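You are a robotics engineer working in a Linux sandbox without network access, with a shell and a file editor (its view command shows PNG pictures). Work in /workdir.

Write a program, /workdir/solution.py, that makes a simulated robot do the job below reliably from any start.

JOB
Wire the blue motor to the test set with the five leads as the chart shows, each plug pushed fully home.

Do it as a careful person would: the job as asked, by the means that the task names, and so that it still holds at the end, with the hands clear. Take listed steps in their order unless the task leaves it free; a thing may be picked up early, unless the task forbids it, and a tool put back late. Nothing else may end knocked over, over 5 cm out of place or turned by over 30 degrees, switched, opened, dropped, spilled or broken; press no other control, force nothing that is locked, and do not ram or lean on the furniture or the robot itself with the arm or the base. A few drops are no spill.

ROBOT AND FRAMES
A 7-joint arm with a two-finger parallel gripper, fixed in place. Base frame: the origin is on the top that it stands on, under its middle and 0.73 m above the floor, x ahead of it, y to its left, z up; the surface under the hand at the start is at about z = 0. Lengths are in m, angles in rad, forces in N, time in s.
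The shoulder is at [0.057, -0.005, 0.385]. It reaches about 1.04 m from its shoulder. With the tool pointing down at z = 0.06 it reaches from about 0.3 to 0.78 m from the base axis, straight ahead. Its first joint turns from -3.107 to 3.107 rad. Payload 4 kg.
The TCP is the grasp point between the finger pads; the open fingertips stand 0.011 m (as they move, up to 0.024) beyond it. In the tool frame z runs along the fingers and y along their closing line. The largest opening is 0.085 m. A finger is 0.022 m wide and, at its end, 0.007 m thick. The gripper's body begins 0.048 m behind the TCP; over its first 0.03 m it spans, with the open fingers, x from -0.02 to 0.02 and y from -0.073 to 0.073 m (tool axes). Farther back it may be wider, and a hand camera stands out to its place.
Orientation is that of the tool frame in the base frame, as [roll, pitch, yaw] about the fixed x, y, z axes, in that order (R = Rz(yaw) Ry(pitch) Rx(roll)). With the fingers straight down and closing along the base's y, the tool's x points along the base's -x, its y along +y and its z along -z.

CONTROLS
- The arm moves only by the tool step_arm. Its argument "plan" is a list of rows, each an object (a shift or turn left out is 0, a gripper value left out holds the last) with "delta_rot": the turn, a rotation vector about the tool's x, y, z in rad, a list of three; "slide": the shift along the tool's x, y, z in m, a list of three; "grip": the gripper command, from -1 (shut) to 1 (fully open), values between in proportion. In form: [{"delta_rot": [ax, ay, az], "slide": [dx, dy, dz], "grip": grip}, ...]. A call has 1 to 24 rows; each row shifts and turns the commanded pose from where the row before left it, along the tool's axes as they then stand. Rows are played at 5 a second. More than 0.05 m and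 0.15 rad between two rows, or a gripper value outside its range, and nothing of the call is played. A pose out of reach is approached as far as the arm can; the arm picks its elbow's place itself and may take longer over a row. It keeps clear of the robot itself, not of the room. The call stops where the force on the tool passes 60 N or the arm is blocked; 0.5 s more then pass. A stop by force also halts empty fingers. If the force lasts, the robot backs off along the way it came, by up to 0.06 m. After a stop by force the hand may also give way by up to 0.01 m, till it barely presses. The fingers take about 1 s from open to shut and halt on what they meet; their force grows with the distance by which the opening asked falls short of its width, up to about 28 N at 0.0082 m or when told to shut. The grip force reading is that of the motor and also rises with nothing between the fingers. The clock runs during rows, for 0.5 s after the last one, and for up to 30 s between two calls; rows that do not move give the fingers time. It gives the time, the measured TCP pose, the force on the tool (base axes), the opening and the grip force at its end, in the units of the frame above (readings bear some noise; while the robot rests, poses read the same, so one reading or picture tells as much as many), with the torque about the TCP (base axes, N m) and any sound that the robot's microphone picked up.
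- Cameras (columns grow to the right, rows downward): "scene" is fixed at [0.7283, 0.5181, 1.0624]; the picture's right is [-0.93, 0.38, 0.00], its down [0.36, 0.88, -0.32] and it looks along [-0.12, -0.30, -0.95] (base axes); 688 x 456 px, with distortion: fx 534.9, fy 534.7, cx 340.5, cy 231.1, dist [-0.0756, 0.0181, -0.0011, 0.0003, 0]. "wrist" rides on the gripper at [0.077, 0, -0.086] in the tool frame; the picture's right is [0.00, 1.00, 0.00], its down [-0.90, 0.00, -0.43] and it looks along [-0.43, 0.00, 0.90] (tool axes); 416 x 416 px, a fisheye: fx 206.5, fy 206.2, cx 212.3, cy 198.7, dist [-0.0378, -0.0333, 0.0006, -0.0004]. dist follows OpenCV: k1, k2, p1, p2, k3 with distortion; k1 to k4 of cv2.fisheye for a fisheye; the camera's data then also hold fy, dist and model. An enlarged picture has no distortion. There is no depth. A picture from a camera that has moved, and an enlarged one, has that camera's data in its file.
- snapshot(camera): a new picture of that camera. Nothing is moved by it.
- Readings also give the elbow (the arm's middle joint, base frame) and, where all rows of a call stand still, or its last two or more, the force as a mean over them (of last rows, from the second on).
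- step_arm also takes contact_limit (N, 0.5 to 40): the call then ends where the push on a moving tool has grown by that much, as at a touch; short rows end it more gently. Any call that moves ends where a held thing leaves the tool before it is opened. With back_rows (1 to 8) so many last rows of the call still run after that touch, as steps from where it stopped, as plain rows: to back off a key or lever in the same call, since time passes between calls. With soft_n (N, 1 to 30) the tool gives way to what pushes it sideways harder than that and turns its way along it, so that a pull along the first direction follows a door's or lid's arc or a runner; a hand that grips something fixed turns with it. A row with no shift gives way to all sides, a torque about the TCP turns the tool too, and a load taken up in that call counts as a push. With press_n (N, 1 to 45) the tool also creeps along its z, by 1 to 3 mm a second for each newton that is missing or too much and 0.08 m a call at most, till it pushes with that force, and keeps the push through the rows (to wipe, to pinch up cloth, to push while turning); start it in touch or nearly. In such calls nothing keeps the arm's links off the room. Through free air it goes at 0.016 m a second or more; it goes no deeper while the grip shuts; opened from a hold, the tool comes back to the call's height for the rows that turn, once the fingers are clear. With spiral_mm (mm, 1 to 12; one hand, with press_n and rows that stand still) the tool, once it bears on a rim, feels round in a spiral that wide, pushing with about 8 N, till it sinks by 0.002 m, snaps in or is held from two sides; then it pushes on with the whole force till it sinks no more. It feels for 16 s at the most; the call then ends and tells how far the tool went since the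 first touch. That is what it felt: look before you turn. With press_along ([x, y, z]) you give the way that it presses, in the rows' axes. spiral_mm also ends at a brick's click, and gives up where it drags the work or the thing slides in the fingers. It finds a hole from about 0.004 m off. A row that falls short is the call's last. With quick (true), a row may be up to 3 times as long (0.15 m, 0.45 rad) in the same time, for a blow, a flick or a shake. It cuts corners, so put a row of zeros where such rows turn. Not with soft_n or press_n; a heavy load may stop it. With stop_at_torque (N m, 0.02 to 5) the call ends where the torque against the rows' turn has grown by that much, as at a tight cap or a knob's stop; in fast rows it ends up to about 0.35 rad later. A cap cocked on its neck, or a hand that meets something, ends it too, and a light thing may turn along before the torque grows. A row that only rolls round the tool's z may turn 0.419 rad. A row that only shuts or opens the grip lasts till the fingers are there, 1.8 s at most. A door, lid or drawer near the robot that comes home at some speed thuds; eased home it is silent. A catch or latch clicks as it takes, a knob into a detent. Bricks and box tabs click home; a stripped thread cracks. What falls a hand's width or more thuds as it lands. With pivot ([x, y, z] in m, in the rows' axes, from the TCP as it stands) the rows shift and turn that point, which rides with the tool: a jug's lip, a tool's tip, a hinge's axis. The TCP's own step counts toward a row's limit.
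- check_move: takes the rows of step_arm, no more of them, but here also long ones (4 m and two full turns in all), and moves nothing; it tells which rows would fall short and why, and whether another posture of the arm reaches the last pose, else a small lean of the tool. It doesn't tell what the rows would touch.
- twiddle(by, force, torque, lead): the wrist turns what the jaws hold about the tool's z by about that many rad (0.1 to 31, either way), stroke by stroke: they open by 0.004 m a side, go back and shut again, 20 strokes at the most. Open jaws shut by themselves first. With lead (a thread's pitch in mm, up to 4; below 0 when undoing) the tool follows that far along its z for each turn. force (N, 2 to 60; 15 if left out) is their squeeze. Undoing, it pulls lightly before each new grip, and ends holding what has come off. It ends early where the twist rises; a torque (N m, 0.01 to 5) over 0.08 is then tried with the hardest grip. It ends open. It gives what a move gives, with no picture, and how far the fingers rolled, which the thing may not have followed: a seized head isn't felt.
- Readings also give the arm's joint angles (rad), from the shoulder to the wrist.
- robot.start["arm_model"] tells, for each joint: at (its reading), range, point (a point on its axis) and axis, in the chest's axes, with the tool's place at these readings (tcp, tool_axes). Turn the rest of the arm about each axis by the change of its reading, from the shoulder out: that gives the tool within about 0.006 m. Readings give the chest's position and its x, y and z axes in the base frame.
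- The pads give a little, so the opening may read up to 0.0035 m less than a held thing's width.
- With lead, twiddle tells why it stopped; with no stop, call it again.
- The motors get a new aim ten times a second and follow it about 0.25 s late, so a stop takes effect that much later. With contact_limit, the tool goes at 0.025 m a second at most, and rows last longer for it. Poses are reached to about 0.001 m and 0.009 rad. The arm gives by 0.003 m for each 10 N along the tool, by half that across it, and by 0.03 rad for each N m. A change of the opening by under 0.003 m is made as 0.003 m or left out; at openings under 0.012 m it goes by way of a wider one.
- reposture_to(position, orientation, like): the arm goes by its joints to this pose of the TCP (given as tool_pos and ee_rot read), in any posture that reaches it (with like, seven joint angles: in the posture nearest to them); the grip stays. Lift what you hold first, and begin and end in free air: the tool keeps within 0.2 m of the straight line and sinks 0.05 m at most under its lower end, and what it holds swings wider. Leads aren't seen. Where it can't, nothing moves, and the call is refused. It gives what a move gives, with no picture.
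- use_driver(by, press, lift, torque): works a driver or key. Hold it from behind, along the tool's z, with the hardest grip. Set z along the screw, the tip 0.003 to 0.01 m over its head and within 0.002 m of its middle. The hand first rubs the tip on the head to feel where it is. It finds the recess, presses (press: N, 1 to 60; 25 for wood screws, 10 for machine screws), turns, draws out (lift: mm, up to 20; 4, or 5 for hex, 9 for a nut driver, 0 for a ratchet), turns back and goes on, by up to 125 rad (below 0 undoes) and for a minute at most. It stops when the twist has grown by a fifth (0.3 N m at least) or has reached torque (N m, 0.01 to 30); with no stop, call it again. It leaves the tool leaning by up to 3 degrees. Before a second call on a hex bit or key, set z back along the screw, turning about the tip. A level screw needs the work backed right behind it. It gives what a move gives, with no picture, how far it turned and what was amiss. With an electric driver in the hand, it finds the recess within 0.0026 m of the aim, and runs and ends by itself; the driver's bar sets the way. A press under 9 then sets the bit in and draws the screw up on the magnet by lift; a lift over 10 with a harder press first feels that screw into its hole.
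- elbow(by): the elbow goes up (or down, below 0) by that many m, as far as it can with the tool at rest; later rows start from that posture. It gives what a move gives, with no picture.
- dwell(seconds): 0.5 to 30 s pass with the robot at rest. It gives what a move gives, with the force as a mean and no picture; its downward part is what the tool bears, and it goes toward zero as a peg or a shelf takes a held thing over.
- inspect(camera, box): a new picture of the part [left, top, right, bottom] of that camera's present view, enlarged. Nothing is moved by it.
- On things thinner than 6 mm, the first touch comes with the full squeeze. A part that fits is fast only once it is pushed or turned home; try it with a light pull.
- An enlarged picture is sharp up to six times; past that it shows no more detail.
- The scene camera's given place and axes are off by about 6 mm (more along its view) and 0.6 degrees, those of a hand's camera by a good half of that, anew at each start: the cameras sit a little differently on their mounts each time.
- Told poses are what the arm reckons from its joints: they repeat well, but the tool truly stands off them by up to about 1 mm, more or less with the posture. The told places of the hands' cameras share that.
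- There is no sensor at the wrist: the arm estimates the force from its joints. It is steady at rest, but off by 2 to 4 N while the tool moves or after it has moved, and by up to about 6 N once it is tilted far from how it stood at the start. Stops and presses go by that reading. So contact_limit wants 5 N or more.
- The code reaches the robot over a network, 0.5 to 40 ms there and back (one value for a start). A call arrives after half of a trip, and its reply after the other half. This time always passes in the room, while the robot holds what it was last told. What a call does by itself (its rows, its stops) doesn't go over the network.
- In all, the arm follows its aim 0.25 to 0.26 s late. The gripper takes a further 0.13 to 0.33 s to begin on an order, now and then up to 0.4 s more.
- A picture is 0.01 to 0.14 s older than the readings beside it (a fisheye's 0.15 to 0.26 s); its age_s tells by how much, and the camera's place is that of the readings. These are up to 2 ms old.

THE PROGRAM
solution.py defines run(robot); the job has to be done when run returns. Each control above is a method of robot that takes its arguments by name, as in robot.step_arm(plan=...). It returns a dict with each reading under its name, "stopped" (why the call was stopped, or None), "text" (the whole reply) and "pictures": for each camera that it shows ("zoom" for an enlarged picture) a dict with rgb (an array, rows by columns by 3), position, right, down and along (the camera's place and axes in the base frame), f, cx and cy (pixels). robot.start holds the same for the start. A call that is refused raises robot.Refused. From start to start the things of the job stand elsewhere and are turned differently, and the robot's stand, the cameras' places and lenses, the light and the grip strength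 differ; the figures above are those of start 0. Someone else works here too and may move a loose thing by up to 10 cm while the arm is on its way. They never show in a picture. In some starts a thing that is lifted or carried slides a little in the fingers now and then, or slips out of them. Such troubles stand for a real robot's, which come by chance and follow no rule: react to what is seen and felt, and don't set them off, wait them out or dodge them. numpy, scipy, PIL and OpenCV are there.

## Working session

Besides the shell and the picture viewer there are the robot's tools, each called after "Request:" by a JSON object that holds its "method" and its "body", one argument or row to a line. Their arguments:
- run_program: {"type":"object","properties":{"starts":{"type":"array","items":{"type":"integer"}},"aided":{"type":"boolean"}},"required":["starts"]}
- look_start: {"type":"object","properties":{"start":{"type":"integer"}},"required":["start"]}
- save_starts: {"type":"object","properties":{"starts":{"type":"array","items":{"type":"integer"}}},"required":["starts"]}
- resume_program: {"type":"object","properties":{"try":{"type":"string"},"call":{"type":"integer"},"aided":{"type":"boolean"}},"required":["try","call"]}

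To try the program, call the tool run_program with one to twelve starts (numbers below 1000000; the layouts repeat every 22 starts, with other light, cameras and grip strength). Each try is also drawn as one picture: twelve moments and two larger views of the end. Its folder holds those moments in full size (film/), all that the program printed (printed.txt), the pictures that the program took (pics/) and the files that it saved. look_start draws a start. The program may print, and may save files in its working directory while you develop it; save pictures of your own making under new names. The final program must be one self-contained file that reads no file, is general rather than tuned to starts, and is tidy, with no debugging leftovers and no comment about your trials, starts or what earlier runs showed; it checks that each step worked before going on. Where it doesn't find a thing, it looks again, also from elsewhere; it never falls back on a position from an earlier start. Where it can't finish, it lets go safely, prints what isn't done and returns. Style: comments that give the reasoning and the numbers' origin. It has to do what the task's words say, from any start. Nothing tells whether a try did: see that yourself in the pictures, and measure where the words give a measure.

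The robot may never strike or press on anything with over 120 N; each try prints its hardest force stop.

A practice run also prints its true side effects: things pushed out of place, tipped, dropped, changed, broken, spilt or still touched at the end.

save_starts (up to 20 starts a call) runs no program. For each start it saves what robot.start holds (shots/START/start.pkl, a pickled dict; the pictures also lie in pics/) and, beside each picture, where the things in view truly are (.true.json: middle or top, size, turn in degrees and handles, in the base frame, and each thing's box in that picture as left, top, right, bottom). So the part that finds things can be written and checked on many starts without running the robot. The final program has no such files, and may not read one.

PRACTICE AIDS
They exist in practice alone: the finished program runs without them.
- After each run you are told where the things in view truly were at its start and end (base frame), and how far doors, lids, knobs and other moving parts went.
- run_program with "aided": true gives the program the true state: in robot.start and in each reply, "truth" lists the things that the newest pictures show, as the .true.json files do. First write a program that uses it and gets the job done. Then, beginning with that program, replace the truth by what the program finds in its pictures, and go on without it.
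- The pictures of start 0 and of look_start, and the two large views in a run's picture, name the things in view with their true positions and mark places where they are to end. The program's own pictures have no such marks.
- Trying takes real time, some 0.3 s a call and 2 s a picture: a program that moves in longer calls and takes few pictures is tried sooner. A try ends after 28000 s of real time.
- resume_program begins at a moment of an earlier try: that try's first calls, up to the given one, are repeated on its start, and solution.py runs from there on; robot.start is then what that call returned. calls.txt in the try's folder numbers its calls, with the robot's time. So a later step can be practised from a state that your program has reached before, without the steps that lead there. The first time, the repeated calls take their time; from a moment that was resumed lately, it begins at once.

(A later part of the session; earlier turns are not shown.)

```bash
cd /workdir; head -c 29000 src/e_job.py
```

```text
# ---------------------------------------------------------------- the job

HOVER = 0.045           # height above a grip for the last look
LOOK_GAP = 0.04         # the fingers leave the plug and its surroundings in view
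HIGH = PIN + 0.095      # height above a seat at which the pin passes over the arches of seated cables
OVER = PIN + 0.06       # height above a seat from which the rings are measured
BACK_OFF = frame((0, 0, -0.04))     # along the fingers, this takes the pads off a seated plug


class Grip:
    """A way to take a lying plug, or a piece of its cable.

    The pads meet it `back` behind its front face, tilted by `tilt` toward the camera's
    side (the pin's, unless `flip`) and rolled by `roll` about the plug.  They open to
    `gap`, and their lowest corner comes down to `floor` above the bench.
    """

    def __init__(self, back, gap, tilt=np.pi / 2 - SLANT, roll=0.0, flip=False, floor=0.0):
        self.back, self.gap, self.tilt, self.roll, self.flip, self.floor = back, gap, tilt, roll, flip, floor

    def pose(self, plug):
        sink = (plug[2, 3] - self.floor - (self.gap / 2 + PAD_THICK) * abs(np.sin(self.roll))) / np.cos(self.roll)
        # The plug's axis cuts a chord off the pad's lowest corner; its middle is the grip point.
        slope = np.tan(max(self.tilt, 1e-3))
        ahead = (min(sink / slope, 2 * PAD_HALF) - sink * slope) / 2
        point = np.array([-PAD_HALF, 0, TIP_Z]) + turn([0, -self.tilt, 0]) @ (ahead, 0, -sink)
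        rotation = turn(plug[:3, 2] * self.roll) @ hand_rotation(bearing(plug[:3, 2]) + np.pi * self.flip, self.tilt)
        return frame(apply(plug, (0, 0, -self.back)) - rotation @ point, rotation)

    def along(self):
        """The stretch of the plug beside which the pads are lower than a cable's top."""
        reach = 0.0055 if self.tilt > 0.5 else PAD_HALF
        return -self.back + np.linspace(-reach, reach, 12)

    def lands_free(self, plug):
        """Whether the pads come down on bare bench, and shut without catching a cable."""
        across = np.arange(plug.pose[2, 3] + 0.0025, self.gap / 2 + PAD_THICK + 0.0005, 0.001)
        return plug.view.clutter(plug.pose, np.r_[across, -across], self.along(), but=plug.colour) < 0.85

    def is_crossed(self, plug):
        """Whether another cable lies across the plug just there."""
        return plug.view.clutter(plug.pose, (-0.003, 0.0, 0.003), self.along(), but=plug.colour) > 0.85


# Grips from which a plug can go straight into its socket.  Nearer than 0.018 m to the
# front the pads would meet the panel, farther than 0.024 m they would leave the body.
FINE_GRIPS = [Grip(back, gap) for gap in (0.022, 0.018) for back in (0.021, 0.024, 0.018)]
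# Grips that only serve to move a plug to a bare spot, the best first.  A tilt adds reach,
# a roll leans the hand off a device, and a floor keeps the pads above cables.
TILTS = ((0, False), (20, False), (0, True), (20, True), (35, False), (10, False), (48, False), (35, True))
BODY_GRIPS = [Grip(back, 0.018, rad(tilt), rad(roll), flip, floor)
              for rolls, floor in (((0,), 0.0), ((12, -12), 0.0), ((0,), 0.0045))
              for tilt, flip in TILTS for back in (0.015, 0.023, 0.008) for roll in rolls if tilt <= 20 or not floor]
CABLE_GRIPS = [Grip(0.0, 0.013, rad(tilt), flip=flip) for tilt, flip in TILTS[:5]]


class Wiring(Cell):
    def __init__(self, robot):
        super().__init__(robot)
        self.trail = []         # while a lead is held: the poses that lead back to where it lay
        self.misses = []        # tool poses of grips that didn't work

    def has_missed(self, pose):
        return any(distance < 0.007 and angle < 0.2 for distance, angle in (apart(pose, miss) for miss in self.misses))

    def tether_allows(self, colour, points, length):
        """Whether the points are in reach of that much cable from the lead's seated plug, if it has one."""
        tops = [apply(device.socket(name), UP * (BODY + TAPER)) for device in self.devices
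                for name, wired in device.wired.items() if wired == colour]
        # The bends at both ends and round the devices take up 0.08 m.
        return np.all([np.linalg.norm(points - top, axis=-1) < length - 0.08 for top in tops], axis=0)

    def is_overhung(self, points):
        """Whether wired leads hang over the points.  They would close over a hand there, and hook it as it rose."""
        u, v, _ = self.on_bench(points).T
        motor, test_set = (self.on_bench(device.pose[:3, 3]) for device in self.devices)
        return (bool(set(self.motor.wired.values()) & set(self.test_set.wired.values()))
                & (u > motor[0] - 0.03) & (u < test_set[0] + 0.03) & (v < max(motor[1], test_set[1]) + 0.15))

    def neighbours_clear(self, grip, plug):
        """The least distance from the hand, in the grip's pose, to other loose plugs."""
        boxes = [box for other in self.loose if np.linalg.norm(other.middle - plug[:3, 3]) < 0.15
                 for box in other.boxes()]
        return hand_clearance(boxes, [grip.pose(plug)], grip.gap).min() if boxes else 1.0

    def descent(self, grip, plug):
        """The way down to a grip and the hand's least distance to the devices on it."""
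        pose = grip.pose(plug)
        way = [aloft(pose), shifted(pose, UP * HOVER), pose]
        boxes = self.obstacles()
        return way, min(hand_clearance(boxes, in_steps(way[0], way[1:2]), LOOK_GAP).min(),
                        hand_clearance(boxes, in_steps(way[1], way[2:], step=0.015), grip.gap).min())

    def is_feasible(self, grip, piece):
        way, room = self.descent(grip, piece.pose)
        return room > 0.004 and self.arm.best_merit(way, self.obstacles() + [BENCH]) > 0

    def seats(self, device, socket, held):
        """The plug's poses at home, with the tool's, in which the hand clears seated plugs.

        The hand always leans back: at the front or sides its camera would hook a cable.
        """
        for lean in rad([-90, -75, -105, -60, -120, -45]):
            home = device.socket(socket) @ frame(rotation=hand_rotation(lean, 0))
            seat = home @ inverse(held)
            way = in_steps(shifted(seat, UP * OVER), [seat, seat @ BACK_OFF], step=0.01)
            if hand_clearance(self.obstacles() + [BENCH], way, 0.02).min() > 0.001:
                yield lean, seat

    def sweep(self, device, seat):
        """Poses with the pin just clear of the panel, from behind the socket to before it.

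        Seated cables arch over their neighbours, and would get pinched under a plug that
        came straight down.  Coming from behind, the plug pushes them away to the front.
        """
        poses = [shifted(seat, UP * (PIN + 0.0015) + device.pose[:3, 1] * v) for v in (-0.025, -0.018, -0.01, 0, 0.009)]
        free = np.minimum(*(hand_clearance(self.obstacles(), [shifted(pose, UP * z) for pose in poses], 0.013)
                            for z in (0.0, OVER - PIN)))
        return [pose for pose, room in zip(poses, free) if room > 0.003] or poses[3:4]

    def run_in(self, device, seat):
        """The way to above a seat; the plug comes in from the front, trailing its cable."""
        front, behind = shifted(seat, UP * HIGH + device.pose[:3, 1] * 0.09), self.sweep(device, seat)[0]
        return [front, raised_to(behind, front[2, 3]), raised_to(behind, seat[2, 3] + OVER)]

    def carries(self, start, device, seat, held):
        """Ways from a grip to above a seat."""
        lift, (front, *rest) = shifted(start, UP * 0.03), self.run_in(device, seat)
        for swing, rise in ((0.5, 0.6), (0.2, 0.85), (0.0, 0.85), (0.2, 1.2)):
            middle = frame(blend(lift, front, 0.6)[:3, 3], blend(lift, front, swing)[:3, :3])
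            middle[2, 3] = lift[2, 3] + rise * (front[2, 3] - lift[2, 3])
            way = [lift, middle, front, *rest]
            poses = in_steps(lift, way[1:], step=0.02)
            tips = np.array([apply(pose @ held, (0, 0, PIN)) for pose in poses])
            if min(hand_clearance(self.obstacles(), poses, 0.013).min(), clearance(self.obstacles(), tips).min()) > 0.003:
                yield way

    def routes(self, grip, plug, device, socket):
        """Whole ways from a grip to the socket, each with the hand's lean there and the carry."""
        start = grip.pose(plug)
        held = inverse(start) @ plug
        for lean, seat in self.seats(device, socket, held):
            for carry in itertools.islice(self.carries(start, device, seat, held), 2):
                yield [start] + carry + [self.sweep(device, seat)[0], seat, seat @ BACK_OFF], lean, carry

    def approach(self, lead_in, routes):
        """Go to the start of `lead_in` in a posture that does for it and one of the routes; returns that, or None."""
        for least in (0.55, 0.3, 0.0):
            for route in routes:
                if self.arm.travel(lead_in + route[0], self.obstacles() + [BENCH], least):
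                    return route
        return None

    def take(self, plug, device, socket):
        """Take a plug where it lies, if it can go straight to its socket from there.

        Returns its pose in the hand, the hand's lean at the socket and the carry, or None.
        """
        def suits(grip):
            # A neighbour that is brushed by a millimetre just rolls aside.
            return (grip.lands_free(plug) and not grip.is_crossed(plug) and not self.has_missed(grip.pose(plug.pose))
                    and self.neighbours_clear(grip, plug.pose) > -0.001 and self.descent(grip, plug.pose)[1] > 0.005)

        grip = next(filter(suits, FINE_GRIPS), None)
        route = grip and self.approach(self.descent(grip, plug.pose)[0], list(self.routes(grip, plug.pose, device, socket)))
        if not route:
            self.debug("noroute" if grip else "nogrip", [(int(g.lands_free(plug)), int(g.is_crossed(plug)), round(1000 * self.neighbours_clear(g, plug.pose)), round(1000 * self.descent(g, plug.pose)[1])) for g in FINE_GRIPS[3:4]])
            return None
        return self.pick_up(self.look_again(plug, grip), grip), *route[1:]

    def look_again(self, plug, grip):
        """From above the plug: go down till the camera is close, and return the plug's exact pose."""
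        self.arm.open_to(LOOK_GAP)
        self.arm.move([shifted(grip.pose(plug.pose), UP * HOVER)])
        self.arm.rest()
        view = self.close_view(plug)
        pose = fit_outline(view.picture, plug.pose)
        if not view.shows_body(plug.colour, pose):
            raise Trouble(f"the {plug.colour} plug is not where it was")
        return pose

    def shut_on(self, piece, grip):
        """From just above a plug or a piece of cable: go down and shut.  Returns its pose in the hand."""
        arm, pose = self.arm, grip.pose(piece)
        # A touch on the bench fixes the plug's depth in the pads better than the told pose does.
        arm.attempt([shifted(pose, -UP * (0.0 if grip.floor else 0.004))], step=0.004, contact_limit=7)
        if arm.pose[2, 3] - pose[2, 3] > 0.0028:
            raise Trouble("the fingers landed on something")
        arm.open_to(0)
        self.trail = [arm.pose]
        if abs(arm.gap - 2 * piece[2, 3]) > 0.002:
            raise Trouble("the fingers didn't get the lead alone")
        return inverse(pose) @ piece

    def pick_up(self, piece, grip):
        arm, pose = self.arm, grip.pose(piece)
        self.misses.append(pose)
        arm.open_to(grip.gap)
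        arm.move([shifted(pose, UP * 0.03)])
        arm.settle_at(shifted(pose, UP * 0.016))
        held = self.shut_on(piece, grip)
        self.misses.pop()
        return held

    def carry(self, way):
        self.trail += way
        self.arm.move(way, step=0.025, angle=0.1)

    def lower(self, pose):
        self.arm.attempt([shifted(pose, UP * 0.001)], step=0.005, contact_limit=7)

    def let_go(self):
        self.arm.open_to(min(self.arm.gap + 0.009, FULL_GAP))
        self.trail = []
        self.arm.attempt([shifted(self.arm.pose, UP * 0.03)], step=0.015)

    def bare_spots(self, plug, device, socket):
        """Poses near the plug from which it could go straight to its socket, the best first."""
        way_out = bearing(self.bench[:3, 0]) + (np.pi if device is self.motor else 0)
        shifts = np.arange(-0.2, 0.201, 0.01)
        trials = np.array(list(itertools.product(shifts, shifts, rad([0, 15, -15, 30, -30]))))
        fronts = apply(flat_frame(*plug.pose[:3, 3], way_out), trials * (1, 1, 0))
        pins = np.c_[np.cos(way_out + trials[:, 2]), np.sin(way_out + trials[:, 2]), np.zeros(len(trials))]
        # The pads need 0.02 m to each side of the body, the pin and the tail half as much.
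        along, need = np.array([(0.012, 0.01), (-0.008, 0.017), (-0.02, 0.021), (-0.032, 0.019), (-0.05, 0.008)]).T
        points = fronts[:, None] + along[:, None] * pins[:, None]
        spare = (self.overview.bare_radius(points, plug.colour) - need).min(1)
        inland = -self.on_bench(points)[..., 1].max(1)
        # Sideways is best: forward drags the cable, and back lays it in loops.  But a plug that is
        # turned springs back unless the bend behind it is drawn out.  Every grip reaches from 0.33 to 0.76 m.
        ahead = trials[:, 0] - 0.08 * np.clip(abs(wrap(plug.yaw - way_out)) - rad(25), 0, 1)
        radius = np.linalg.norm(fronts, axis=1)
        merit = (np.minimum(spare, 0.012) - 0.08 * np.hypot(1.2 * ahead, trials[:, 1]) - 0.008 * np.abs(trials[:, 2])
                 + 0.15 * np.minimum(inland, 0.09) - 0.05 * np.abs(radius - np.clip(radius, 0.33, 0.76)))
        # A lead that is loose at both ends may slide off the bench if its slack bulges over the edge.
        is_fast = any(plug.colour in each.wired.values() for each in self.devices)
        slack = 0.2 if is_fast else -self.on_bench(plug.middle)[1] - 0.02
        allowed = ((spare > -0.003) & (inland > 0.045) & (trials[:, 0] > -slack) & ~self.is_overhung(fronts)
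                   & self.tether_allows(plug.colour, points[:, -1], CABLE_LENGTH)
                   & (np.hypot(*trials[:, :2].T) + 0.05 * np.abs(trials[:, 2]) > 0.015))
        grip, judged = FINE_GRIPS[0], []
        for i in np.flatnonzero(allowed)[np.argsort(-merit[allowed])]:
            spot = lying_plug(*fronts[i, :2], way_out + trials[i, 2])
            if (all(np.linalg.norm(fronts[i] - other) > 0.035 for other in judged)
                    and hand_clearance(self.obstacles(), [grip.pose(spot)], grip.gap).min() > 0.015):
                judged.append(fronts[i])
                if any(self.arm.best_merit(way, self.obstacles() + [BENCH]) > 0.25
                       for way, _, _ in self.routes(grip, spot, device, socket)):
                    yield spot

    def holds(self, plug):
        """Ways to take a lead in order to move its plug, the surest first.

        Each is a grip, what it takes, and how far that lies behind the plug's front.
        """
        def risk(hold):
            grip, piece, back = hold
            return (max(0.0, 0.001 - self.neighbours_clear(grip, piece.pose)) / 0.001 + 3 * grip.is_crossed(piece)
                    + (1 + 4 * grip.tilt if grip.floor else 3 * (not grip.lands_free(piece)))
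                    + 4 * self.has_missed(grip.pose(piece.pose)) + 5 * back * (1 + 2 * grip.tilt))

        def feasible(hold):
            return self.is_feasible(*hold[:2])

        holds = sorted(((grip, plug, 0.0) for grip in BODY_GRIPS), key=risk)
        yield from filter(feasible, [hold for hold in holds if risk(hold) < 2])
        holds = [hold for hold in holds if risk(hold) >= 2]
        holds += [(grip, piece, back) for back, piece in self.look_along(plug)[1::2] for grip in CABLE_GRIPS
                  if not self.is_overhung(piece.pose[:3, 3])]
        yield from filter(feasible, sorted(holds, key=risk))

    def way_aside(self, grip, piece, back, spot):
        """The way on which a hold brings its plug to the spot, or None."""
        start, end = grip.pose(piece.pose), grip.pose(spot @ frame((piece.pose[2, 3] - spot[2, 3], 0, -back)))
        if back:
            # Hanging by its cable the plug touches down pin first, and is laid as the hand goes back.
            over = shifted(end, UP * (back + PIN) + spot[:3, 2] * (back + PIN))
            way = [shifted(start, UP * 0.02), raised_to(blend(start, over, 0.5), over[2, 3] + 0.015),
                   shifted(over, UP * 0.01), shifted(end, UP * 0.015), end]
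            ways = [way] if self.tether_allows(piece.colour, over[:3, 3], CABLE_LENGTH + 0.06 - back) else []
        else:
            # The last bit goes pin first, which lays the cable straight behind the plug.
            before = shifted(end, UP * 0.025 - spot[:3, 2] * 0.02)
            ways = [[shifted(start, UP * 0.025), before, shifted(end, UP * 0.01), end],
                    [aloft(start), aloft(before), before, shifted(end, UP * 0.01), end]]
        return next((way for way in ways
                     if hand_clearance(self.obstacles(), in_steps(way[0], way, step=0.02), grip.gap).min() > 0.004), None)

    @staticmethod
    def pivot(grip, spot):
        """Poses from a grip on the plug at the spot to the first fine grip, with the pads just off the bench."""
        stages = np.linspace(*[(each.back, each.gap, each.tilt, each.roll) for each in (grip, FINE_GRIPS[0])], 4)
        return [shifted(Grip(*stage).pose(spot), UP * 0.002) for stage in stages[1:]]

    def regrip(self, grip, spot):
        """Change to a fine grip.  The pads stay round the plug, or its cable would swing it back."""
        fine, before = FINE_GRIPS[0], None
        for _ in range(5):
            self.arm.open_to(0.017)
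            self.arm.move(self.pivot(grip, spot))
            meant = self.shut_on(spot, fine)
            slip = (inverse(meant) @ self.held_pose(meant)[0])[2, 3]
            self.debug("slip", round(slip * 1000, 1))
            if -0.0028 < slip < 0.0035:
                return meant
            # A bent cable walks the plug by about the same way each time that the pads open.
            found = spot @ frame(UP * slip)
            walk = 0.0 if before is None else (inverse(before) @ found)[2, 3]
            grip, spot, before = fine, found @ frame(UP * 0.8 * walk), found
        raise Trouble("the cable keeps drawing the plug out of the pads")

    def take_aside(self, plug, device, socket):
        """Move a plug to a bare spot.  Returns as take() does; None if the plug had to be let go there."""
        spots = list(itertools.islice(self.bare_spots(plug, device, socket), 4))
        for (grip, piece, back), spot in ((hold, spot) for hold in self.holds(plug) for spot in spots):
            down, way = self.descent(grip, piece.pose)[0], self.way_aside(grip, piece, back, spot)
            if not way:
                continue
            route = None if back or grip.flip else self.approach(
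                down + way + self.pivot(grip, spot), list(self.routes(FINE_GRIPS[0], spot, device, socket))[:3])
            if route or self.arm.travel(down + way, self.obstacles() + [BENCH]):
                self.debug("rough", vars(grip), self.on_bench([plug.pose[:3, 3], piece.pose[:3, 3], spot[:3, 3]])[:, :2].round(2).tolist())
                self.pick_up(piece.pose if back else self.look_again(plug, grip), grip)
                self.carry(way[:-1])
                self.lower(way[-1])
                if route:
                    self.trail = [way[-1]]
                    return self.regrip(grip, spot), *route[1:]
                self.let_go()
                return None
        raise OutOfReach(f"there is no way to get at the {plug.colour} plug")

    def rakes(self, plug):
        """Ways on which the shut fingers come down behind a plug and draw it into the open."""
        body = apply(plug.pose, (0, 0, -0.02)) * (1, 1, 0)
        towards = bearing(self.bench[:3, 1]) + rad(np.arange(0, 360, 20))
        outs = np.c_[np.cos(towards), np.sin(towards), np.zeros(len(towards))]
        gain = clearance(self.obstacles(), body + 0.035 * outs) - clearance(self.obstacles(), body)
        for slant, i, lean, camera, behind in itertools.product(
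                rad([0, 25, -25]), np.argsort(-gain)[:5], rad([0, 15, 30]), (-1, 1), (0.01, 0.013, 0.017)):
            # The hand shows its narrow side to what is in the way; a lean clears that, a slant adds reach.
            rotation = turn(outs[i] * slant) @ hand_rotation(bearing(camera * outs[i]), -camera * lean)
            corner = rotation @ (camera * PAD_HALF, 0, TIP_Z) - UP * PAD_THICK * abs(np.sin(slant))
            start = frame(body - behind * outs[i] - corner, rotation)
            way = [aloft(start), shifted(start, UP * 0.02), start, shifted(start, outs[i] * (behind + 0.035))]
            if (gain[i] > 0.015 and hand_clearance(plug.boxes(), in_steps(way[1], way[2:3], step=0.004), 0.0).min() > 0.0015
                    and hand_clearance(self.obstacles(), in_steps(way[0], way, step=0.015), 0.0).min() > 0.003):
                yield way

    def rake(self, plug):
        """Draw out a plug that lies too near to something for any grip; False if it doesn't, or can't be."""
        if any(self.is_feasible(grip, plug) for grip in BODY_GRIPS if not grip.floor):
            return False
        arm = self.arm
        for way in self.rakes(plug):
            if not self.has_missed(way[2]) and arm.travel(way, self.obstacles() + [BENCH]):
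                self.misses.append(way[2])
                arm.open_to(0)
                arm.move(way[1:2])
                arm.settle_at(way[1])
                arm.attempt([shifted(way[2], -UP * 0.003)], step=0.004, contact_limit=7)
                height = arm.pose[2, 3] - way[2][2, 3]
                self.debug("rake", round(height, 4), self.on_bench(plug.middle)[:2].round(2).tolist())
                # It clears the bench by 0.001 m; if it has landed on the lead, it bears on that by as much.
                lift = UP * (height + (0.001 if height < 0.003 else -0.001))
                arm.attempt([shifted(pose, lift) for pose in way[2:]], step=0.005, contact_limit=15)
                return True
        return False

    def held_pose(self, meant):
        """The plug's pose in the hand as the camera sees it now, and how well that fits."""
        plug = self.arm.pose @ meant
        picture = self.enlarge(apply(plug, plug_patch((-0.012, 0.012), (-BODY - 0.014, PIN + 0.008))))
        plug, fit = fit_held(picture, plug)
        return inverse(self.arm.pose) @ plug, fit

    def remeasure(self, device, socket):
        """Correct the device's pose by its free rings, seen in the posture in which the plug goes in."""
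        free = sorted(device.free_sockets(),
                      key=lambda name: np.linalg.norm(np.subtract(device.sockets[name], device.sockets[socket])))[:3]
        picture, rings = self.read_rings(device, 0.005, free)
        if not rings and len(free) < 3:     # cables may hide the last ones; the pin will tell
            self.debug("norings")
            return
        slack = np.array([0.003, 0.003, 0.0005, 0.001, 0.001, 0.005])
        pose, misfit = fit_panel(picture, device, rings, slack) if rings else (None, np.inf)
        if misfit > 0.0004:
            device.may_have_moved = True
            raise Trouble(f"the sockets of the {device.name} are not where they were")
        self.debug("rings", list(rings), device.socket(socket), pose @ frame((*device.sockets[socket], 0)))
        device.pose = pose

    def enter(self, device, seat):
        """Put the pin into the hole, and tell whether it went in; `seat` is the tool's pose with the plug home."""
        arm, sweep = self.arm, self.sweep(device, seat)
        if not arm.attempt([shifted(sweep[0], UP * 0.004)], step=0.005, contact_limit=15):
            return False
        arm.attempt([sweep[0], sweep[-1]], step=0.005, contact_limit=8)
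        # The hole takes a pin from 0.0015 m off, and the camera is least sure along its view, which
        # runs along v.  The pin hops from place to place, since dragging it would swing the plug.
        for u, v in ((0, 0), (0, 0.002), (0, -0.002), (0.0018, 0), (-0.0018, 0), (0, 0.004), (0, -0.004)):
            over = shifted(seat, device.pose[:3, :3] @ (u, v, PIN + 0.002))
            arm.settle_at(over)
            # The pin slides in for 0.009 m against 6 N at most, so more force means it is on the rim.
            arm.attempt([shifted(over, -UP * 0.01)], step=0.002, contact_limit=10)
            depth = PIN + seat[2, 3] - arm.pose[2, 3]
            self.debug("hop", round(depth * 1000, 1))
            if depth > 0.003:
                return True
            arm.attempt([raised_to(arm.pose, over[2, 3])], step=0.004)
        return False

    def push_home(self):
        """Push the entered plug till its catch snaps, and tell whether it did."""
        arm, start = self.arm, self.arm.pose
        # The catch takes about 18 N, and the outstretched arm gives by up to 0.015 m under 30 N.
        arm.attempt([shifted(start, -UP * 0.032)], step=0.002, contact_limit=28)
        self.debug("push", "snap" in arm.sounds, round((arm.pose[2, 3] - start[2, 3]) * 1000, 1))
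        # In giving, the arm also presses sideways, which can wedge the pin.  Small circles free it.
        for radius, force in ((0.001, 25), (0.0018, 28), (0.0012, 33)):
            if "snap" in arm.sounds or arm.pose[2, 3] < start[2, 3] - 0.014:
                break
            circle = [shifted(arm.pose, radius * np.array([np.cos(part), np.sin(part), 0])) for part in rad(np.arange(0, 360, 45))]
            arm.play(arm.rows([arm.pose] + circle + [arm.pose]), press_n=force, press_along=(start[:3, :3].T @ -UP).tolist())
            self.debug("circle", "snap" in arm.sounds, round((arm.pose[2, 3] - start[2, 3]) * 1000, 1), arm.force.tolist())
        return "snap" in arm.sounds

    def draw_out(self, seat):
        """Draw the pin straight out; never so hard that the device, of 50 N, comes along."""
        arm = self.arm
        arm.attempt([shifted(arm.pose, UP * 0.002)], step=0.002)
        drawn = arm.attempt([raised_to(arm.pose, seat[2, 3] + PIN + 0.012)], step=0.003, contact_limit=30)
        self.debug("drawn", drawn, arm.force.tolist(), arm.gap)
        return drawn and arm.gap > 0.011

    def leave_in(self, colour, device, socket):
        self.arm.open_to(0.022)
        self.trail, device.wired[socket] = [], colour
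        self.arm.attempt([self.arm.pose @ BACK_OFF], step=0.02)

    def wire(self, colour, device, socket, meant, lean, carry):
        """Take the plug in the hand to its socket and push it home; `meant` is its pose in the hand."""
        arm = self.arm
        self.carry(carry)
        for _ in range(3):
            arm.rest()
            self.remeasure(device, socket)
            held, fit = self.held_pose(meant)
            self.debug("over", round(np.degrees(rotvec((inverse(meant) @ held)[:3, :3])[1]), 1), round(fit, 1), meant, held)
            # The hand makes up for the plug's swing, so that the pin goes in upright.
            seat = device.socket(socket) @ frame(rotation=hand_rotation(lean, 0)) @ inverse(held)
            # A plug with all its rims in sight fits by 4 or more.
            if fit < 2.5 or apart(meant, held)[1] > rad(15) or hand_clearance(self.obstacles(), [seat], 0.013).min() < -0.001:
                raise Trouble("the plug has slid in the fingers")
            arm.sounds = ""
            has_snapped = self.enter(device, seat) and self.push_home()
            if has_snapped or not self.draw_out(seat):
                self.leave_in(colour, device, socket)
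                if not has_snapped:     # either its catch holds it after all, or it has slipped out of the fingers
                    self.check_sockets(device)
                return
            arm.move([raised_to(arm.pose, carry[-1][2, 3]), carry[-1]], step=0.02)
        device.may_have_moved = True
        raise Trouble("the plug doesn't go home")

    def hauls(self, device, socket):
        """Ways to unplug a lead, lift it and lay it along the front of the bench, toward the other device.

        Each is the way to the grip, the way up, the way down, and what wire() needs to put the plug back.
        """
        outward = 1 if device is self.test_set else -1
        along, u = bearing(self.bench[:3, 0]), self.on_bench(device.pose[:3, 3])[0]
        for height, span, beyond, twist in itertools.product((0.58, 0.52), (0.61, 0.53), (0.1, 0.03, -0.04), rad([90, 60, 30])):
            # The loose plug touches down 0.09 m from the edge, clear of the wired leads.
            foot = apply(self.bench, (u + outward * beyond, -0.09, 0))
            spot = lying_plug(*(foot - outward * span * self.bench[:3, 0])[:2], along + np.pi * (outward > 0))
            end = FINE_GRIPS[0].pose(spot)
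            held = inverse(end) @ spot
            top = frame(foot + UP * height, hand_rotation(along - np.pi / 2 - outward * twist, 0)) @ inverse(held)
            down = [shifted(end, UP * 0.08
```

```bash
cd /workdir; tail -c +29001 src/e_job.py
```

```text
 - spot[:3, 2] * 0.1), shifted(end, UP * 0.015 - spot[:3, 2] * 0.01), end]
            if hand_clearance(self.obstacles(), in_steps(top, down), 0.022).min() > 0.01:
                for lean, seat in self.seats(device, socket, held):
                    run_in = self.run_in(device, seat)
                    yield ([aloft(seat @ BACK_OFF), seat @ BACK_OFF, seat], [shifted(seat, UP * HIGH), run_in[0], top],
                           down, (held, lean, run_in))

    def lay_afresh(self, colour, device, socket):
        """Bring a lead's loose plug into the open by lifting the lead from its seated end till it dangles."""
        arm = self.arm
        self.rise()
        del device.wired[socket]
        hauls = [(sum(haul[:3], []), haul) for haul in self.hauls(device, socket)]
        haul = self.approach([], hauls)
        device.wired[socket] = colour
        if not haul:
            raise Trouble(f"the {colour} lead can't be laid afresh")
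        (_, before, seat), up, down, way_back = haul[1]
        arm.open_to(0.022)
        arm.move([before])
        arm.attempt([seat], step=0.005, contact_limit=12)
        arm.open_to(0)
        if abs(arm.gap - 2 * PLUG_RADIUS) > 0.002 or not self.draw_out(seat):
            self.leave_in(colour, device, socket)
            raise Trouble(f"the {colour} plug doesn't come out")
        del device.wired[socket]
        self.trail = down[::-1]
        # A free lead weighs under 1 N; the limit is set by the force reading's drift.
        if not arm.attempt(up, step=0.005, angle=0.02, contact_limit=14) and arm.gap > 0.011:
            self.wire(colour, device, socket, *way_back)
            raise Trouble(f"the {colour} lead is caught")
        arm.move(down[:-1], step=0.02, angle=0.08)
        self.lower(down[-1])
        self.let_go()

    def recover(self):
        """Take a lead that is still held back to where it lay, and free the hand."""
        arm = self.arm
        if self.trail and arm.gap > 0.002:
            nearest = int(np.argmin([apart(arm.pose, pose)[0] for pose in self.trail]))
            if nearest == 0 or arm.attempt(self.trail[nearest:0:-1], step=0.005, angle=0.03, contact_limit=18):
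                self.lower(self.trail[0])
            self.let_go()
        self.trail = []
        self.rise()

    def connect(self, colour, device, socket):
        """One attempt to get a plug of that colour into the socket, or at least nearer to that."""
        if device.may_have_moved:
            self.find_again(device)
        plug = self.find_plug(colour, device)
        if self.is_overhung(plug.middle):
            raise OutOfReach(f"the {colour} plug lies under the wired leads")
        taken = self.take(plug, device, socket)
        if not taken and not self.rake(plug):
            taken = self.take_aside(plug, device, socket)
        if taken:
            self.wire(colour, device, socket, *taken)

    def trouble_in(self, step, *arguments):
        """Do a step.  If it goes wrong, free the hand and return the trouble; otherwise None."""
        try:
            step(*arguments)
        except Trouble as trouble:
            self.debug("TROUBLE", trouble)
            self.recover()
            return trouble
        return None

    def wire_lead(self, colour):
        # The test set comes first, as its lower panel takes up too little cable to drag the other plug.
        ends, failures = list(zip((self.test_set, self.motor), CHART[colour])), 0
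        for _ in range(18):
            open_ends = [(device, socket) for device, socket in ends if socket not in device.wired]
            if not open_ends:
                return
            self.debug("=====", colour, open_ends[0][0].name)
            trouble = self.trouble_in(self.connect, colour, *open_ends[0])
            failures = 0 if open_ends[0][1] in open_ends[0][0].wired else failures + 1
            if isinstance(trouble, OutOfReach) or failures >= 7:
                failures = 0
                if len(open_ends) == 1:
                    self.debug("afresh")
                    self.trouble_in(self.lay_afresh, colour, *next(end for end in ends if end not in open_ends))
                # Either way the other end has the next turn.
                ends = open_ends[::-1] if len(open_ends) == 2 else ends

    def unwired(self):
        return [f"{colour} lead to {socket} of the {device.name}" for colour, sockets in CHART.items()
                for device, socket in zip((self.test_set, self.motor), sockets) if socket not in device.wired]

    def work(self):
        if all(self.trouble_in(self.survey) for _ in range(3)):
            return
        for _ in range(2):
            # Lead by lead: a cable that is fast at both ends can't be swept away by the next.
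            for colour in CHART:
                self.wire_lead(colour)
            for device in self.devices:
                self.trouble_in(self.check_sockets, device)
            if not self.unwired():
                break
        self.rise()

    def debug(self, *a):
        pass


def run(robot):
    job = Wiring(robot)
    try:
        job.work()
    except robot.Refused as refusal:
        print("The robot refused a call:", refusal)
        with contextlib.suppress(robot.Refused):
            job.recover()
    for connection in job.unwired():
        print("Not done:", connection)
```

```bash
cd /workdir; cat src/c_plugs.py; ls runs | tr '\n' ' ' | cut -c1-2500
```

```text
# ---------------------------------------------------------------- finding plugs

# Hue (degrees) and strength of each lead's colour, as log ratios to the grey bench;
# in these terms light and colour cast drop out.
TINTS = {"red": (1, 0.75), "yellow": (56, 0.85), "green": (131, 0.43), "blue": (-143, 0.71)}
BODY_MIDDLE = np.array([0.0, 0.0, -BODY / 2])


def ramp(value, zero, one):
    return np.clip((value - zero) / (one - zero), 0, 1).astype(np.float32)


def plug_patch(across, along):
    """Points in a plug's middle plane, in its frame."""
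    return np.array([(0, y, z) for z in along for y in across])


def hidden(eye, points, boxes):
    """Which of the points lie behind one of the boxes."""
    covered = np.zeros(np.shape(points)[:-1], bool)
    for box in boxes:
        start = apply(inverse(box.pose), eye)
        sight = apply(inverse(box.pose), points) - start + 1e-9
        a, b = (-box.half - start) / sight, (box.half - start) / sight
        covered |= np.maximum(np.minimum(a, b).max(-1), 0) < np.minimum(np.maximum(a, b).min(-1), 1)
    return covered


def climb(score, reach, rounds):
    """The small motion (shifts, rotation vector) with the best score, on ever finer grids."""
    reach = np.array(reach, float)
    grid = np.array(list(itertools.product(*[np.linspace(-1, 1, 5) if r else [0] for r in reach])))
    best = np.zeros(6)
    for level in range(rounds):
        trials = best + grid * reach / 2 ** level
        best = trials[score(trials).argmax()]
    return best


def moved(plug, changes, points):
    """Points of a plug, for each of several small motions about its body's middle."""
    turned = (points - BODY_MIDDLE) @ turn(changes[:, 3:]).transpose(0, 2, 1)
    return apply(plug, turned + BODY_MIDDLE + changes[:, None, :3])


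def after(plug, change):
    return plug @ frame(BODY_MIDDLE) @ nudge(change) @ frame(-BODY_MIDDLE)


def outline(plug, eye):
    """Sixteen points each on the body's two sides and two rims as seen from `eye`, and directions across them."""
    eye = apply(inverse(plug), eye)
    angles = np.arange(8) * np.pi / 4 + np.pi / 8
    angles = angles[np.argsort(wrap(angles - bearing(eye)))]
    corners = np.c_[np.cos(angles), np.sin(angles), np.zeros(8)] * PLUG_RADIUS / np.cos(np.pi / 8)
    aside = wrap(bearing((eye - corners).T) - bearing(eye))
    first, last = aside.argmax(), aside.argmin()
    sides = [corners[k] - UP * back for k in (first, last) for back in np.linspace(0.002, BODY - 0.002, 16)]
    near, far = corners[first:last + 1], np.vstack([corners[last:], corners[:first + 1]])
    # From behind, the near half of the front rim is the outline; from in front, the far half.
    rims = [rim[int(k)] + k % 1 * (rim[int(k) + 1] - rim[int(k)])
            for rim in (near if eye[2] < 0 else far, near - UP * BODY) for k in np.linspace(0.03, 0.97, 16) * (len(rim) - 1)]
    return np.array(sides + rims), np.repeat([np.cross(UP, eye) / np.hypot(*eye[:2]), UP], 32, axis=0)


def fit_outline(picture, plug, is_rough=False):
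    """The pose near that one at which a lying plug's outline meets the picture's edges."""
    def score(changes):
        one, other = (picture.sample(moved(plug, changes, points + side * width * across), smooth) for side in (-1, 1))
        # The root keeps a few strong foreign edges from outvoting the many right ones.
        strengths = np.sqrt(np.linalg.norm(one - other, axis=2)).reshape(len(changes), 4, -1).mean(2)
        return np.log(strengths + 0.3) @ (1.5, 1.5, 1.0, 1.0)

    pixel = np.linalg.norm(plug[:3, 3] - picture.pose[:3, 3]) / picture.focal[0]
    for width, part in ((max(0.0008, 1.5 * pixel), 1.0), (max(0.0003, 1.5 * pixel), 0.3)):
        points, across = outline(plug, picture.pose[:3, 3])
        smooth = cv2.GaussianBlur(np.sqrt(picture.rgb), (0, 0), 0.6 * width / pixel)
        if is_rough and part == 1.0:        # shadows can put the pose from colours 0.005 m and 25 degrees off
            shifts = np.linspace(-0.005, 0.005, 11)
            trials = np.array([(0, y, z, yaw, 0, 0) for y in shifts for z in shifts for yaw in rad(np.arange(-28, 29, 3.5))])
            plug = after(plug, trials[score(trials).argmax()])
        plug = after(plug, climb(score, part * np.array([0, 0.0015, 0.0025, 0.06, 0, 0]), 4))
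    return plug


# What shows of a held plug, as (radius, z, half the arc in degrees): the pin's tip, the lit
# middle and the whole of the body's front rim, its rear rim and the taper's two steps.
RIMS = [(0.0011, PIN, 50), (PLUG_RADIUS, 0.0, 13), (PLUG_RADIUS, 0.0, 55), (PLUG_RADIUS, -BODY, 50),
        (0.0038, -0.0327, 50), (0.0029, -0.0398, 50)]


def fit_held(picture, plug):
    """Where a plug really is that should be at that pose between the pads, and how well it fits.

    The pads leave it free to slide and to swing in their plane.  The camera lies in that
    plane, so it sees the swing only in the spacing of the rims.
    """
    arcs = [(radius, z, rad(np.linspace(-half, half, 8))) for radius, z, half in RIMS]
    edges = [np.c_[radius * np.cos(arc), radius * np.sin(arc), np.full(8, z)] for radius, z, arc in arcs]
    # The sides of the pin and of the body's front; farther back they mirror in the pads.
    edges += [np.c_[np.zeros(8), np.tile([-radius, radius], 4), np.linspace(*span, 8)]
              for radius, span in ((0.002, (0.005, 0.013)), (PLUG_RADIUS, (-0.006, -0.001)))]
    across = np.repeat([UP] * len(RIMS) + [(0, 1, 0)] * 2, 8, axis=0)
    eye = apply(inverse(plug), picture.pose[:3, 3]) - BODY_MIDDLE
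    tip, lever = plug @ frame(UP * PIN), PIN + 0.021        # from the tip to the grip point

    def shifts(changes):
        """The tip's shifts; x stands for the line of sight, which makes the unknowns independent."""
        return changes[:, :3] + changes[:, :1] * UP * eye[2] / eye[0]

    def score(changes, width, count=len(edges)):
        smooth = cv2.GaussianBlur(np.sqrt(picture.rgb), (0, 0), 0.6 * width * picture.focal[0] / np.linalg.norm(eye))
        sides = [(np.vstack(edges) - UP * PIN + side * width * across)[:8 * count] for side in (-1, 1)]
        one, other = (picture.sample(apply(tip, points @ turn(changes[:, 3:]).transpose(0, 2, 1) + shifts(changes)[:, None]),
                                     smooth) for points in sides)
        strengths = np.sqrt(np.linalg.norm(one - other, axis=2)).reshape(len(changes), count, 8).mean(2)
        # Logarithms ask for every edge at once.  Of equal fits, the least slide and swing win.
        slide, swing = changes[:, 0] - lever * changes[:, 4], changes[:, 4]
        return np.log(strengths + 0.3).sum(1) - 0.3 * (slide / 0.004) ** 2 - 0.3 * np.abs(swing) / rad(10)

    trials = np.array([(slide + lever * swing, 0, along, 0, swing, 0) for slide in np.arange(-0.003, 0.0061, 0.001)
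                       for along in np.arange(-0.018, 0.009, 0.0003) for swing in rad(np.arange(-21, 22, 1.5))])
    best = trials[score(trials, 0.0003, len(RIMS)).argmax()]
    best = best + climb(lambda changes: score(best + changes, 0.0003), (0.0008, 0.0015, 0.0002, 0, rad(2), 0), 2)
    best = best + climb(lambda changes: score(best + changes, 0.0002), (0.0006, 0.0003, 0.0002, 0, rad(1.5), 0), 3)
    return tip @ frame(shifts(best[None])[0], turn(best[3:])) @ frame(-UP * PIN), score(best[None], 0.0002)[0]


class Plug:
    """A plug that lies loose, and the view in which it was seen."""

    def __init__(self, colour, pose, likeness, view):
        self.colour, self.pose, self.likeness, self.view = colour, pose, likeness, view
        self.middle = apply(pose, BODY_MIDDLE)
        self.yaw = bearing(pose[:3, 2])

    def boxes(self):
        return [Box(self.pose, (-PLUG_RADIUS, -PLUG_RADIUS, -BODY - 0.002), (PLUG_RADIUS, PLUG_RADIUS, 0)),
                Box(self.pose, (-PLUG_RADIUS, -0.003, -BODY - TAPER), (0.003, 0.003, PIN))]


class BenchView:
    """A picture of the bench, as maps of how much each pixel looks like each lead."""

    def __init__(self, picture, centre, radius, bench, boxes):
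        self.picture, self.bench, self.boxes = picture, bench, boxes
        self.grid = plane_grid(frame((*centre[:2], PLUG_RADIUS)), radius, radius, 0.002)
        self.in_sight = self.sees(self.grid)
        # The bench is the lightest large thing there; the floor and shadows are darker.
        colours = picture.sample(self.grid)[self.in_sight]
        colours = colours if len(colours) > 100 else picture.rgb.reshape(-1, 3)
        colours = colours[np.argsort(colours.sum(1))]
        white = np.median(colours[len(colours) * 7 // 10:len(colours) * 19 // 20], axis=0)
        red, green, blue = np.log((cv2.GaussianBlur(picture.rgb, (0, 0), 0.6) + 4) / (white + 4)).transpose(2, 0, 1)
        tint = (2 * red - green - blue) / np.sqrt(6) + 1j * (green - blue) / np.sqrt(2)
        self.paint = {colour: ramp(np.abs(tint) / strength, 0.25, 0.7)
                      * ramp(np.abs(wrap(np.angle(tint) - rad(hue))), rad(32), rad(18))
                      for colour, (hue, strength) in TINTS.items()}
        # Black is told from shadow by being narrow: darker than all within 0.01 m of it.
        dark = -(red + green + blue) / 3 * ramp(np.abs(tint), 0.33, 0.2)
        width = 2 * round(0.01 * picture.focal[0] / np.linalg.norm(picture.pose[:3, 3] - centre)) + 1
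        narrow = cv2.morphologyEx(dark.astype(np.float32), cv2.MORPH_TOPHAT, np.ones((width, width)))
        self.paint["black"] = ramp(narrow, 0.2, 0.75)
        # The shadow beside a plug is narrow too, but stays under 1.0, where sharp black has 1.3 or more.
        self.solid = dict(self.paint, black=self.paint["black"] * ramp(dark, 0.9, 1.25))
        self.dark = ramp(dark, 0.5, 1.0)

    def sees(self, points):
        return self.picture.shows(points) & ~hidden(self.picture.pose[:3, 3], points, self.boxes)

    def shares(self, colour, plug, changes):
        """The share of that colour in the body's two halves, and in four patches round it."""
        along = np.linspace(-BODY + 0.003, -0.003, 8)
        patches = [plug_patch([y], along) for y in (-0.004, 0.004, -0.0105, 0.0105)]
        patches += [plug_patch([-0.006, -0.005, 0.005, 0.006], z) for z in ((0.005, 0.008), (-0.036, -0.038))]
        paint = self.picture.sample(moved(plug, changes, np.vstack(patches)), self.paint[colour])
        return paint.reshape(len(changes), 6, -1).mean(2)

    def plug_near(self, colour, spot):
        """The likeliest plug of that colour with its body at about the spot."""
        def contrast(changes):
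            shares = self.shares(colour, pose, changes)
            return shares[:, :2].mean(1) - shares[:, 2:].mean(1)

        pose = lying_plug(*spot[:2], 0.0) @ frame(-BODY_MIDDLE)
        shifts = np.arange(-0.009, 0.01, 0.003)
        coarse = np.array([(0, y, z, yaw, 0, 0) for y in shifts for z in shifts for yaw in rad(np.arange(0, 180, 15))])
        pose = after(pose, coarse[contrast(coarse).argmax()])
        pose = after(pose, climb(contrast, (0, 0.002, 0.004, 0.15, 0, 0), 3))
        shares = self.shares(colour, pose, np.zeros((1, 6)))[0]
        return Plug(colour, self.pin_first(colour, pose), shares[:2].min() - (shares[2:].max() + shares[2:].mean()) / 2, self)

    def pin_first(self, colour, pose):
        """That pose of a plug's body or the reverse: the colour goes on in the taper and the cable, not in the pin."""
        ends = np.array([np.zeros(6), (0, 0, 0, np.pi, 0, 0)])
        taper = plug_patch((-0.001, 0.0, 0.001), -BODY - np.linspace(0.003, 0.014, 10))
        cable = plug_patch(np.linspace(-0.004, 0.004, 7), -BODY - np.linspace(TAPER, 0.028, 10))
        taper, cable = (self.picture.sample(moved(pose, ends, patch), self.paint[colour]).reshape(2, 10, -1)
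                        for patch in (taper, cable))
        return after(pose, ends[(taper.min(2) + 0.3 * cable.max(2)).mean(1).argmax()])

    def shows_body(self, colour, pose):
        """Whether a plug's body at that pose has its colour; black counts even where it merges with shadow."""
        body = apply(pose, plug_patch((-0.004, 0.0, 0.004), np.linspace(-BODY + 0.002, -0.002, 10)))
        return self.picture.sample(body[None], self.dark if colour == "black" else self.paint[colour]).mean() > 0.65

    def plugs(self):
        """All loose plugs in sight, the likeliest first."""
        found = []
        for colour, paint in self.paint.items():
            top = self.picture.sample(self.grid, paint)
            # Blobs as wide as a plug: blurred by 0.005 m, less blurred by 0.014 m.
            blobs = (cv2.GaussianBlur(top, (0, 0), 2.5) - cv2.GaussianBlur(top, (0, 0), 7)) * self.in_sight
            peaks = (blobs > 0.22) & (blobs == cv2.dilate(blobs, np.ones((7, 7))))
            found += [self.plug_near(colour, spot) for spot in self.grid[peaks][np.argsort(-blobs[peaks])[:16]]]
        plugs = []
        for plug in sorted(found, key=lambda plug: -plug.likeness):
            twin = any(other.colour == plug.colour and np.linalg.norm(other.middle - plug.middle) < 0.035 for other in plugs)
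            if plug.likeness > 0.45 and not twin:
                plugs.append(plug)
        return plugs

    def cable(self, plug):
        """Pieces of a plug's cable, each with its distance from the plug's front, as far as it can be followed."""
        point, heading = apply(plug.pose, (0, 0, -BODY - TAPER)) * (1, 1, 0) + UP * CABLE_RADIUS, plug.yaw + np.pi
        bends, step = rad(np.arange(-42, 43, 6)), 0.008
        for back in np.arange(BODY + TAPER + step, 0.3, step):
            ways = np.c_[np.cos(heading + bends), np.sin(heading + bends), np.zeros(len(bends))]
            # Looking 0.02 m ahead bridges the places where other cables cross it.
            paint = self.picture.sample(point + ways[:, None] * np.linspace(0.003, 0.02, 10)[:, None], self.paint[plug.colour])
            best = (paint.mean(1) - 0.15 * np.abs(bends)).argmax()
            point, heading = point + step * ways[best], heading + bends[best]
            if paint[best].mean() < 0.2 or not self.sees(point):
                return
            yield back, Plug(plug.colour, lying_plug(*point[:2], heading + np.pi, CABLE_RADIUS), paint[best].min(), self)

    def paint_at(self, points, but=None):
        """How much the points look like any lead, or any `but` the one of that colour."""
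        paint = np.max([paint for colour, paint in self.solid.items() if colour != but], 0)
        # Beyond the edge there is only the brown floor.
        return self.picture.sample(points, paint) * (apply(inverse(self.bench), points)[..., 1] < -0.005)

    def clutter(self, plug, across, along, but=None):
        """The most lead colour in a patch given in a lying plug's frame."""
        return self.paint_at(apply(plug, plug_patch(across, along))[None], but).max()

    def bare_radius(self, points, but):
        """How far the bench is seen to be bare round the points, but for one lead."""
        bare = self.in_sight & (self.paint_at(self.grid, but) < 0.4)
        radius = cv2.distanceTransform(np.pad(bare, 1).astype(np.uint8), cv2.DIST_L2, 5) * 0.002
        cells = np.clip(np.round((points - self.grid[0, 0])[..., :2] / 0.002).astype(int) + 1, 0, len(radius) - 1)
        return radius[cells[..., 1], cells[..., 0]]
003_start0 004_start2 005_start0 006_start0 007_start13 007_start15 008_start15 009_start15 010_start19 011_start10 012_start0 012_start13 012_start20 012_start5 013_start0 013_start20 014_start0 014_start20 014_start5 015_start22 015_start23 015_start24 015_start25 015_start26 015_start27 015_start28 015_start30 015_start31 015_start33 015_start34 015_start36 016_start22 016_start23 016_start26 016_start28 017_start22 017_start25 017_start26 017_start28 017_start30 017_start31 017_start34 017_start36 018_start22 018_start23 018_start25 018_start26 018_start27 018_start28 018_start29 018_start32 018_start34 018_start35 018_start37 018_start54 019_start29 019_start32 019_start35 019_start37 019_start51 019_start54 019_start57 019_start59 019_start76 019_start79 020_start29 020_start35 020_start37 020_start51 020_start54 020_start59 020_start76 020_start79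 021_start24 021_start29 021_start30 021_start31 021_start33 021_start34 021_start35 021_start36 021_start37 021_start38 021_start54 021_start57 022_start30 022_start31 022_start33 022_start61 022_start62 022_start63 022_start64 022_start65 
```

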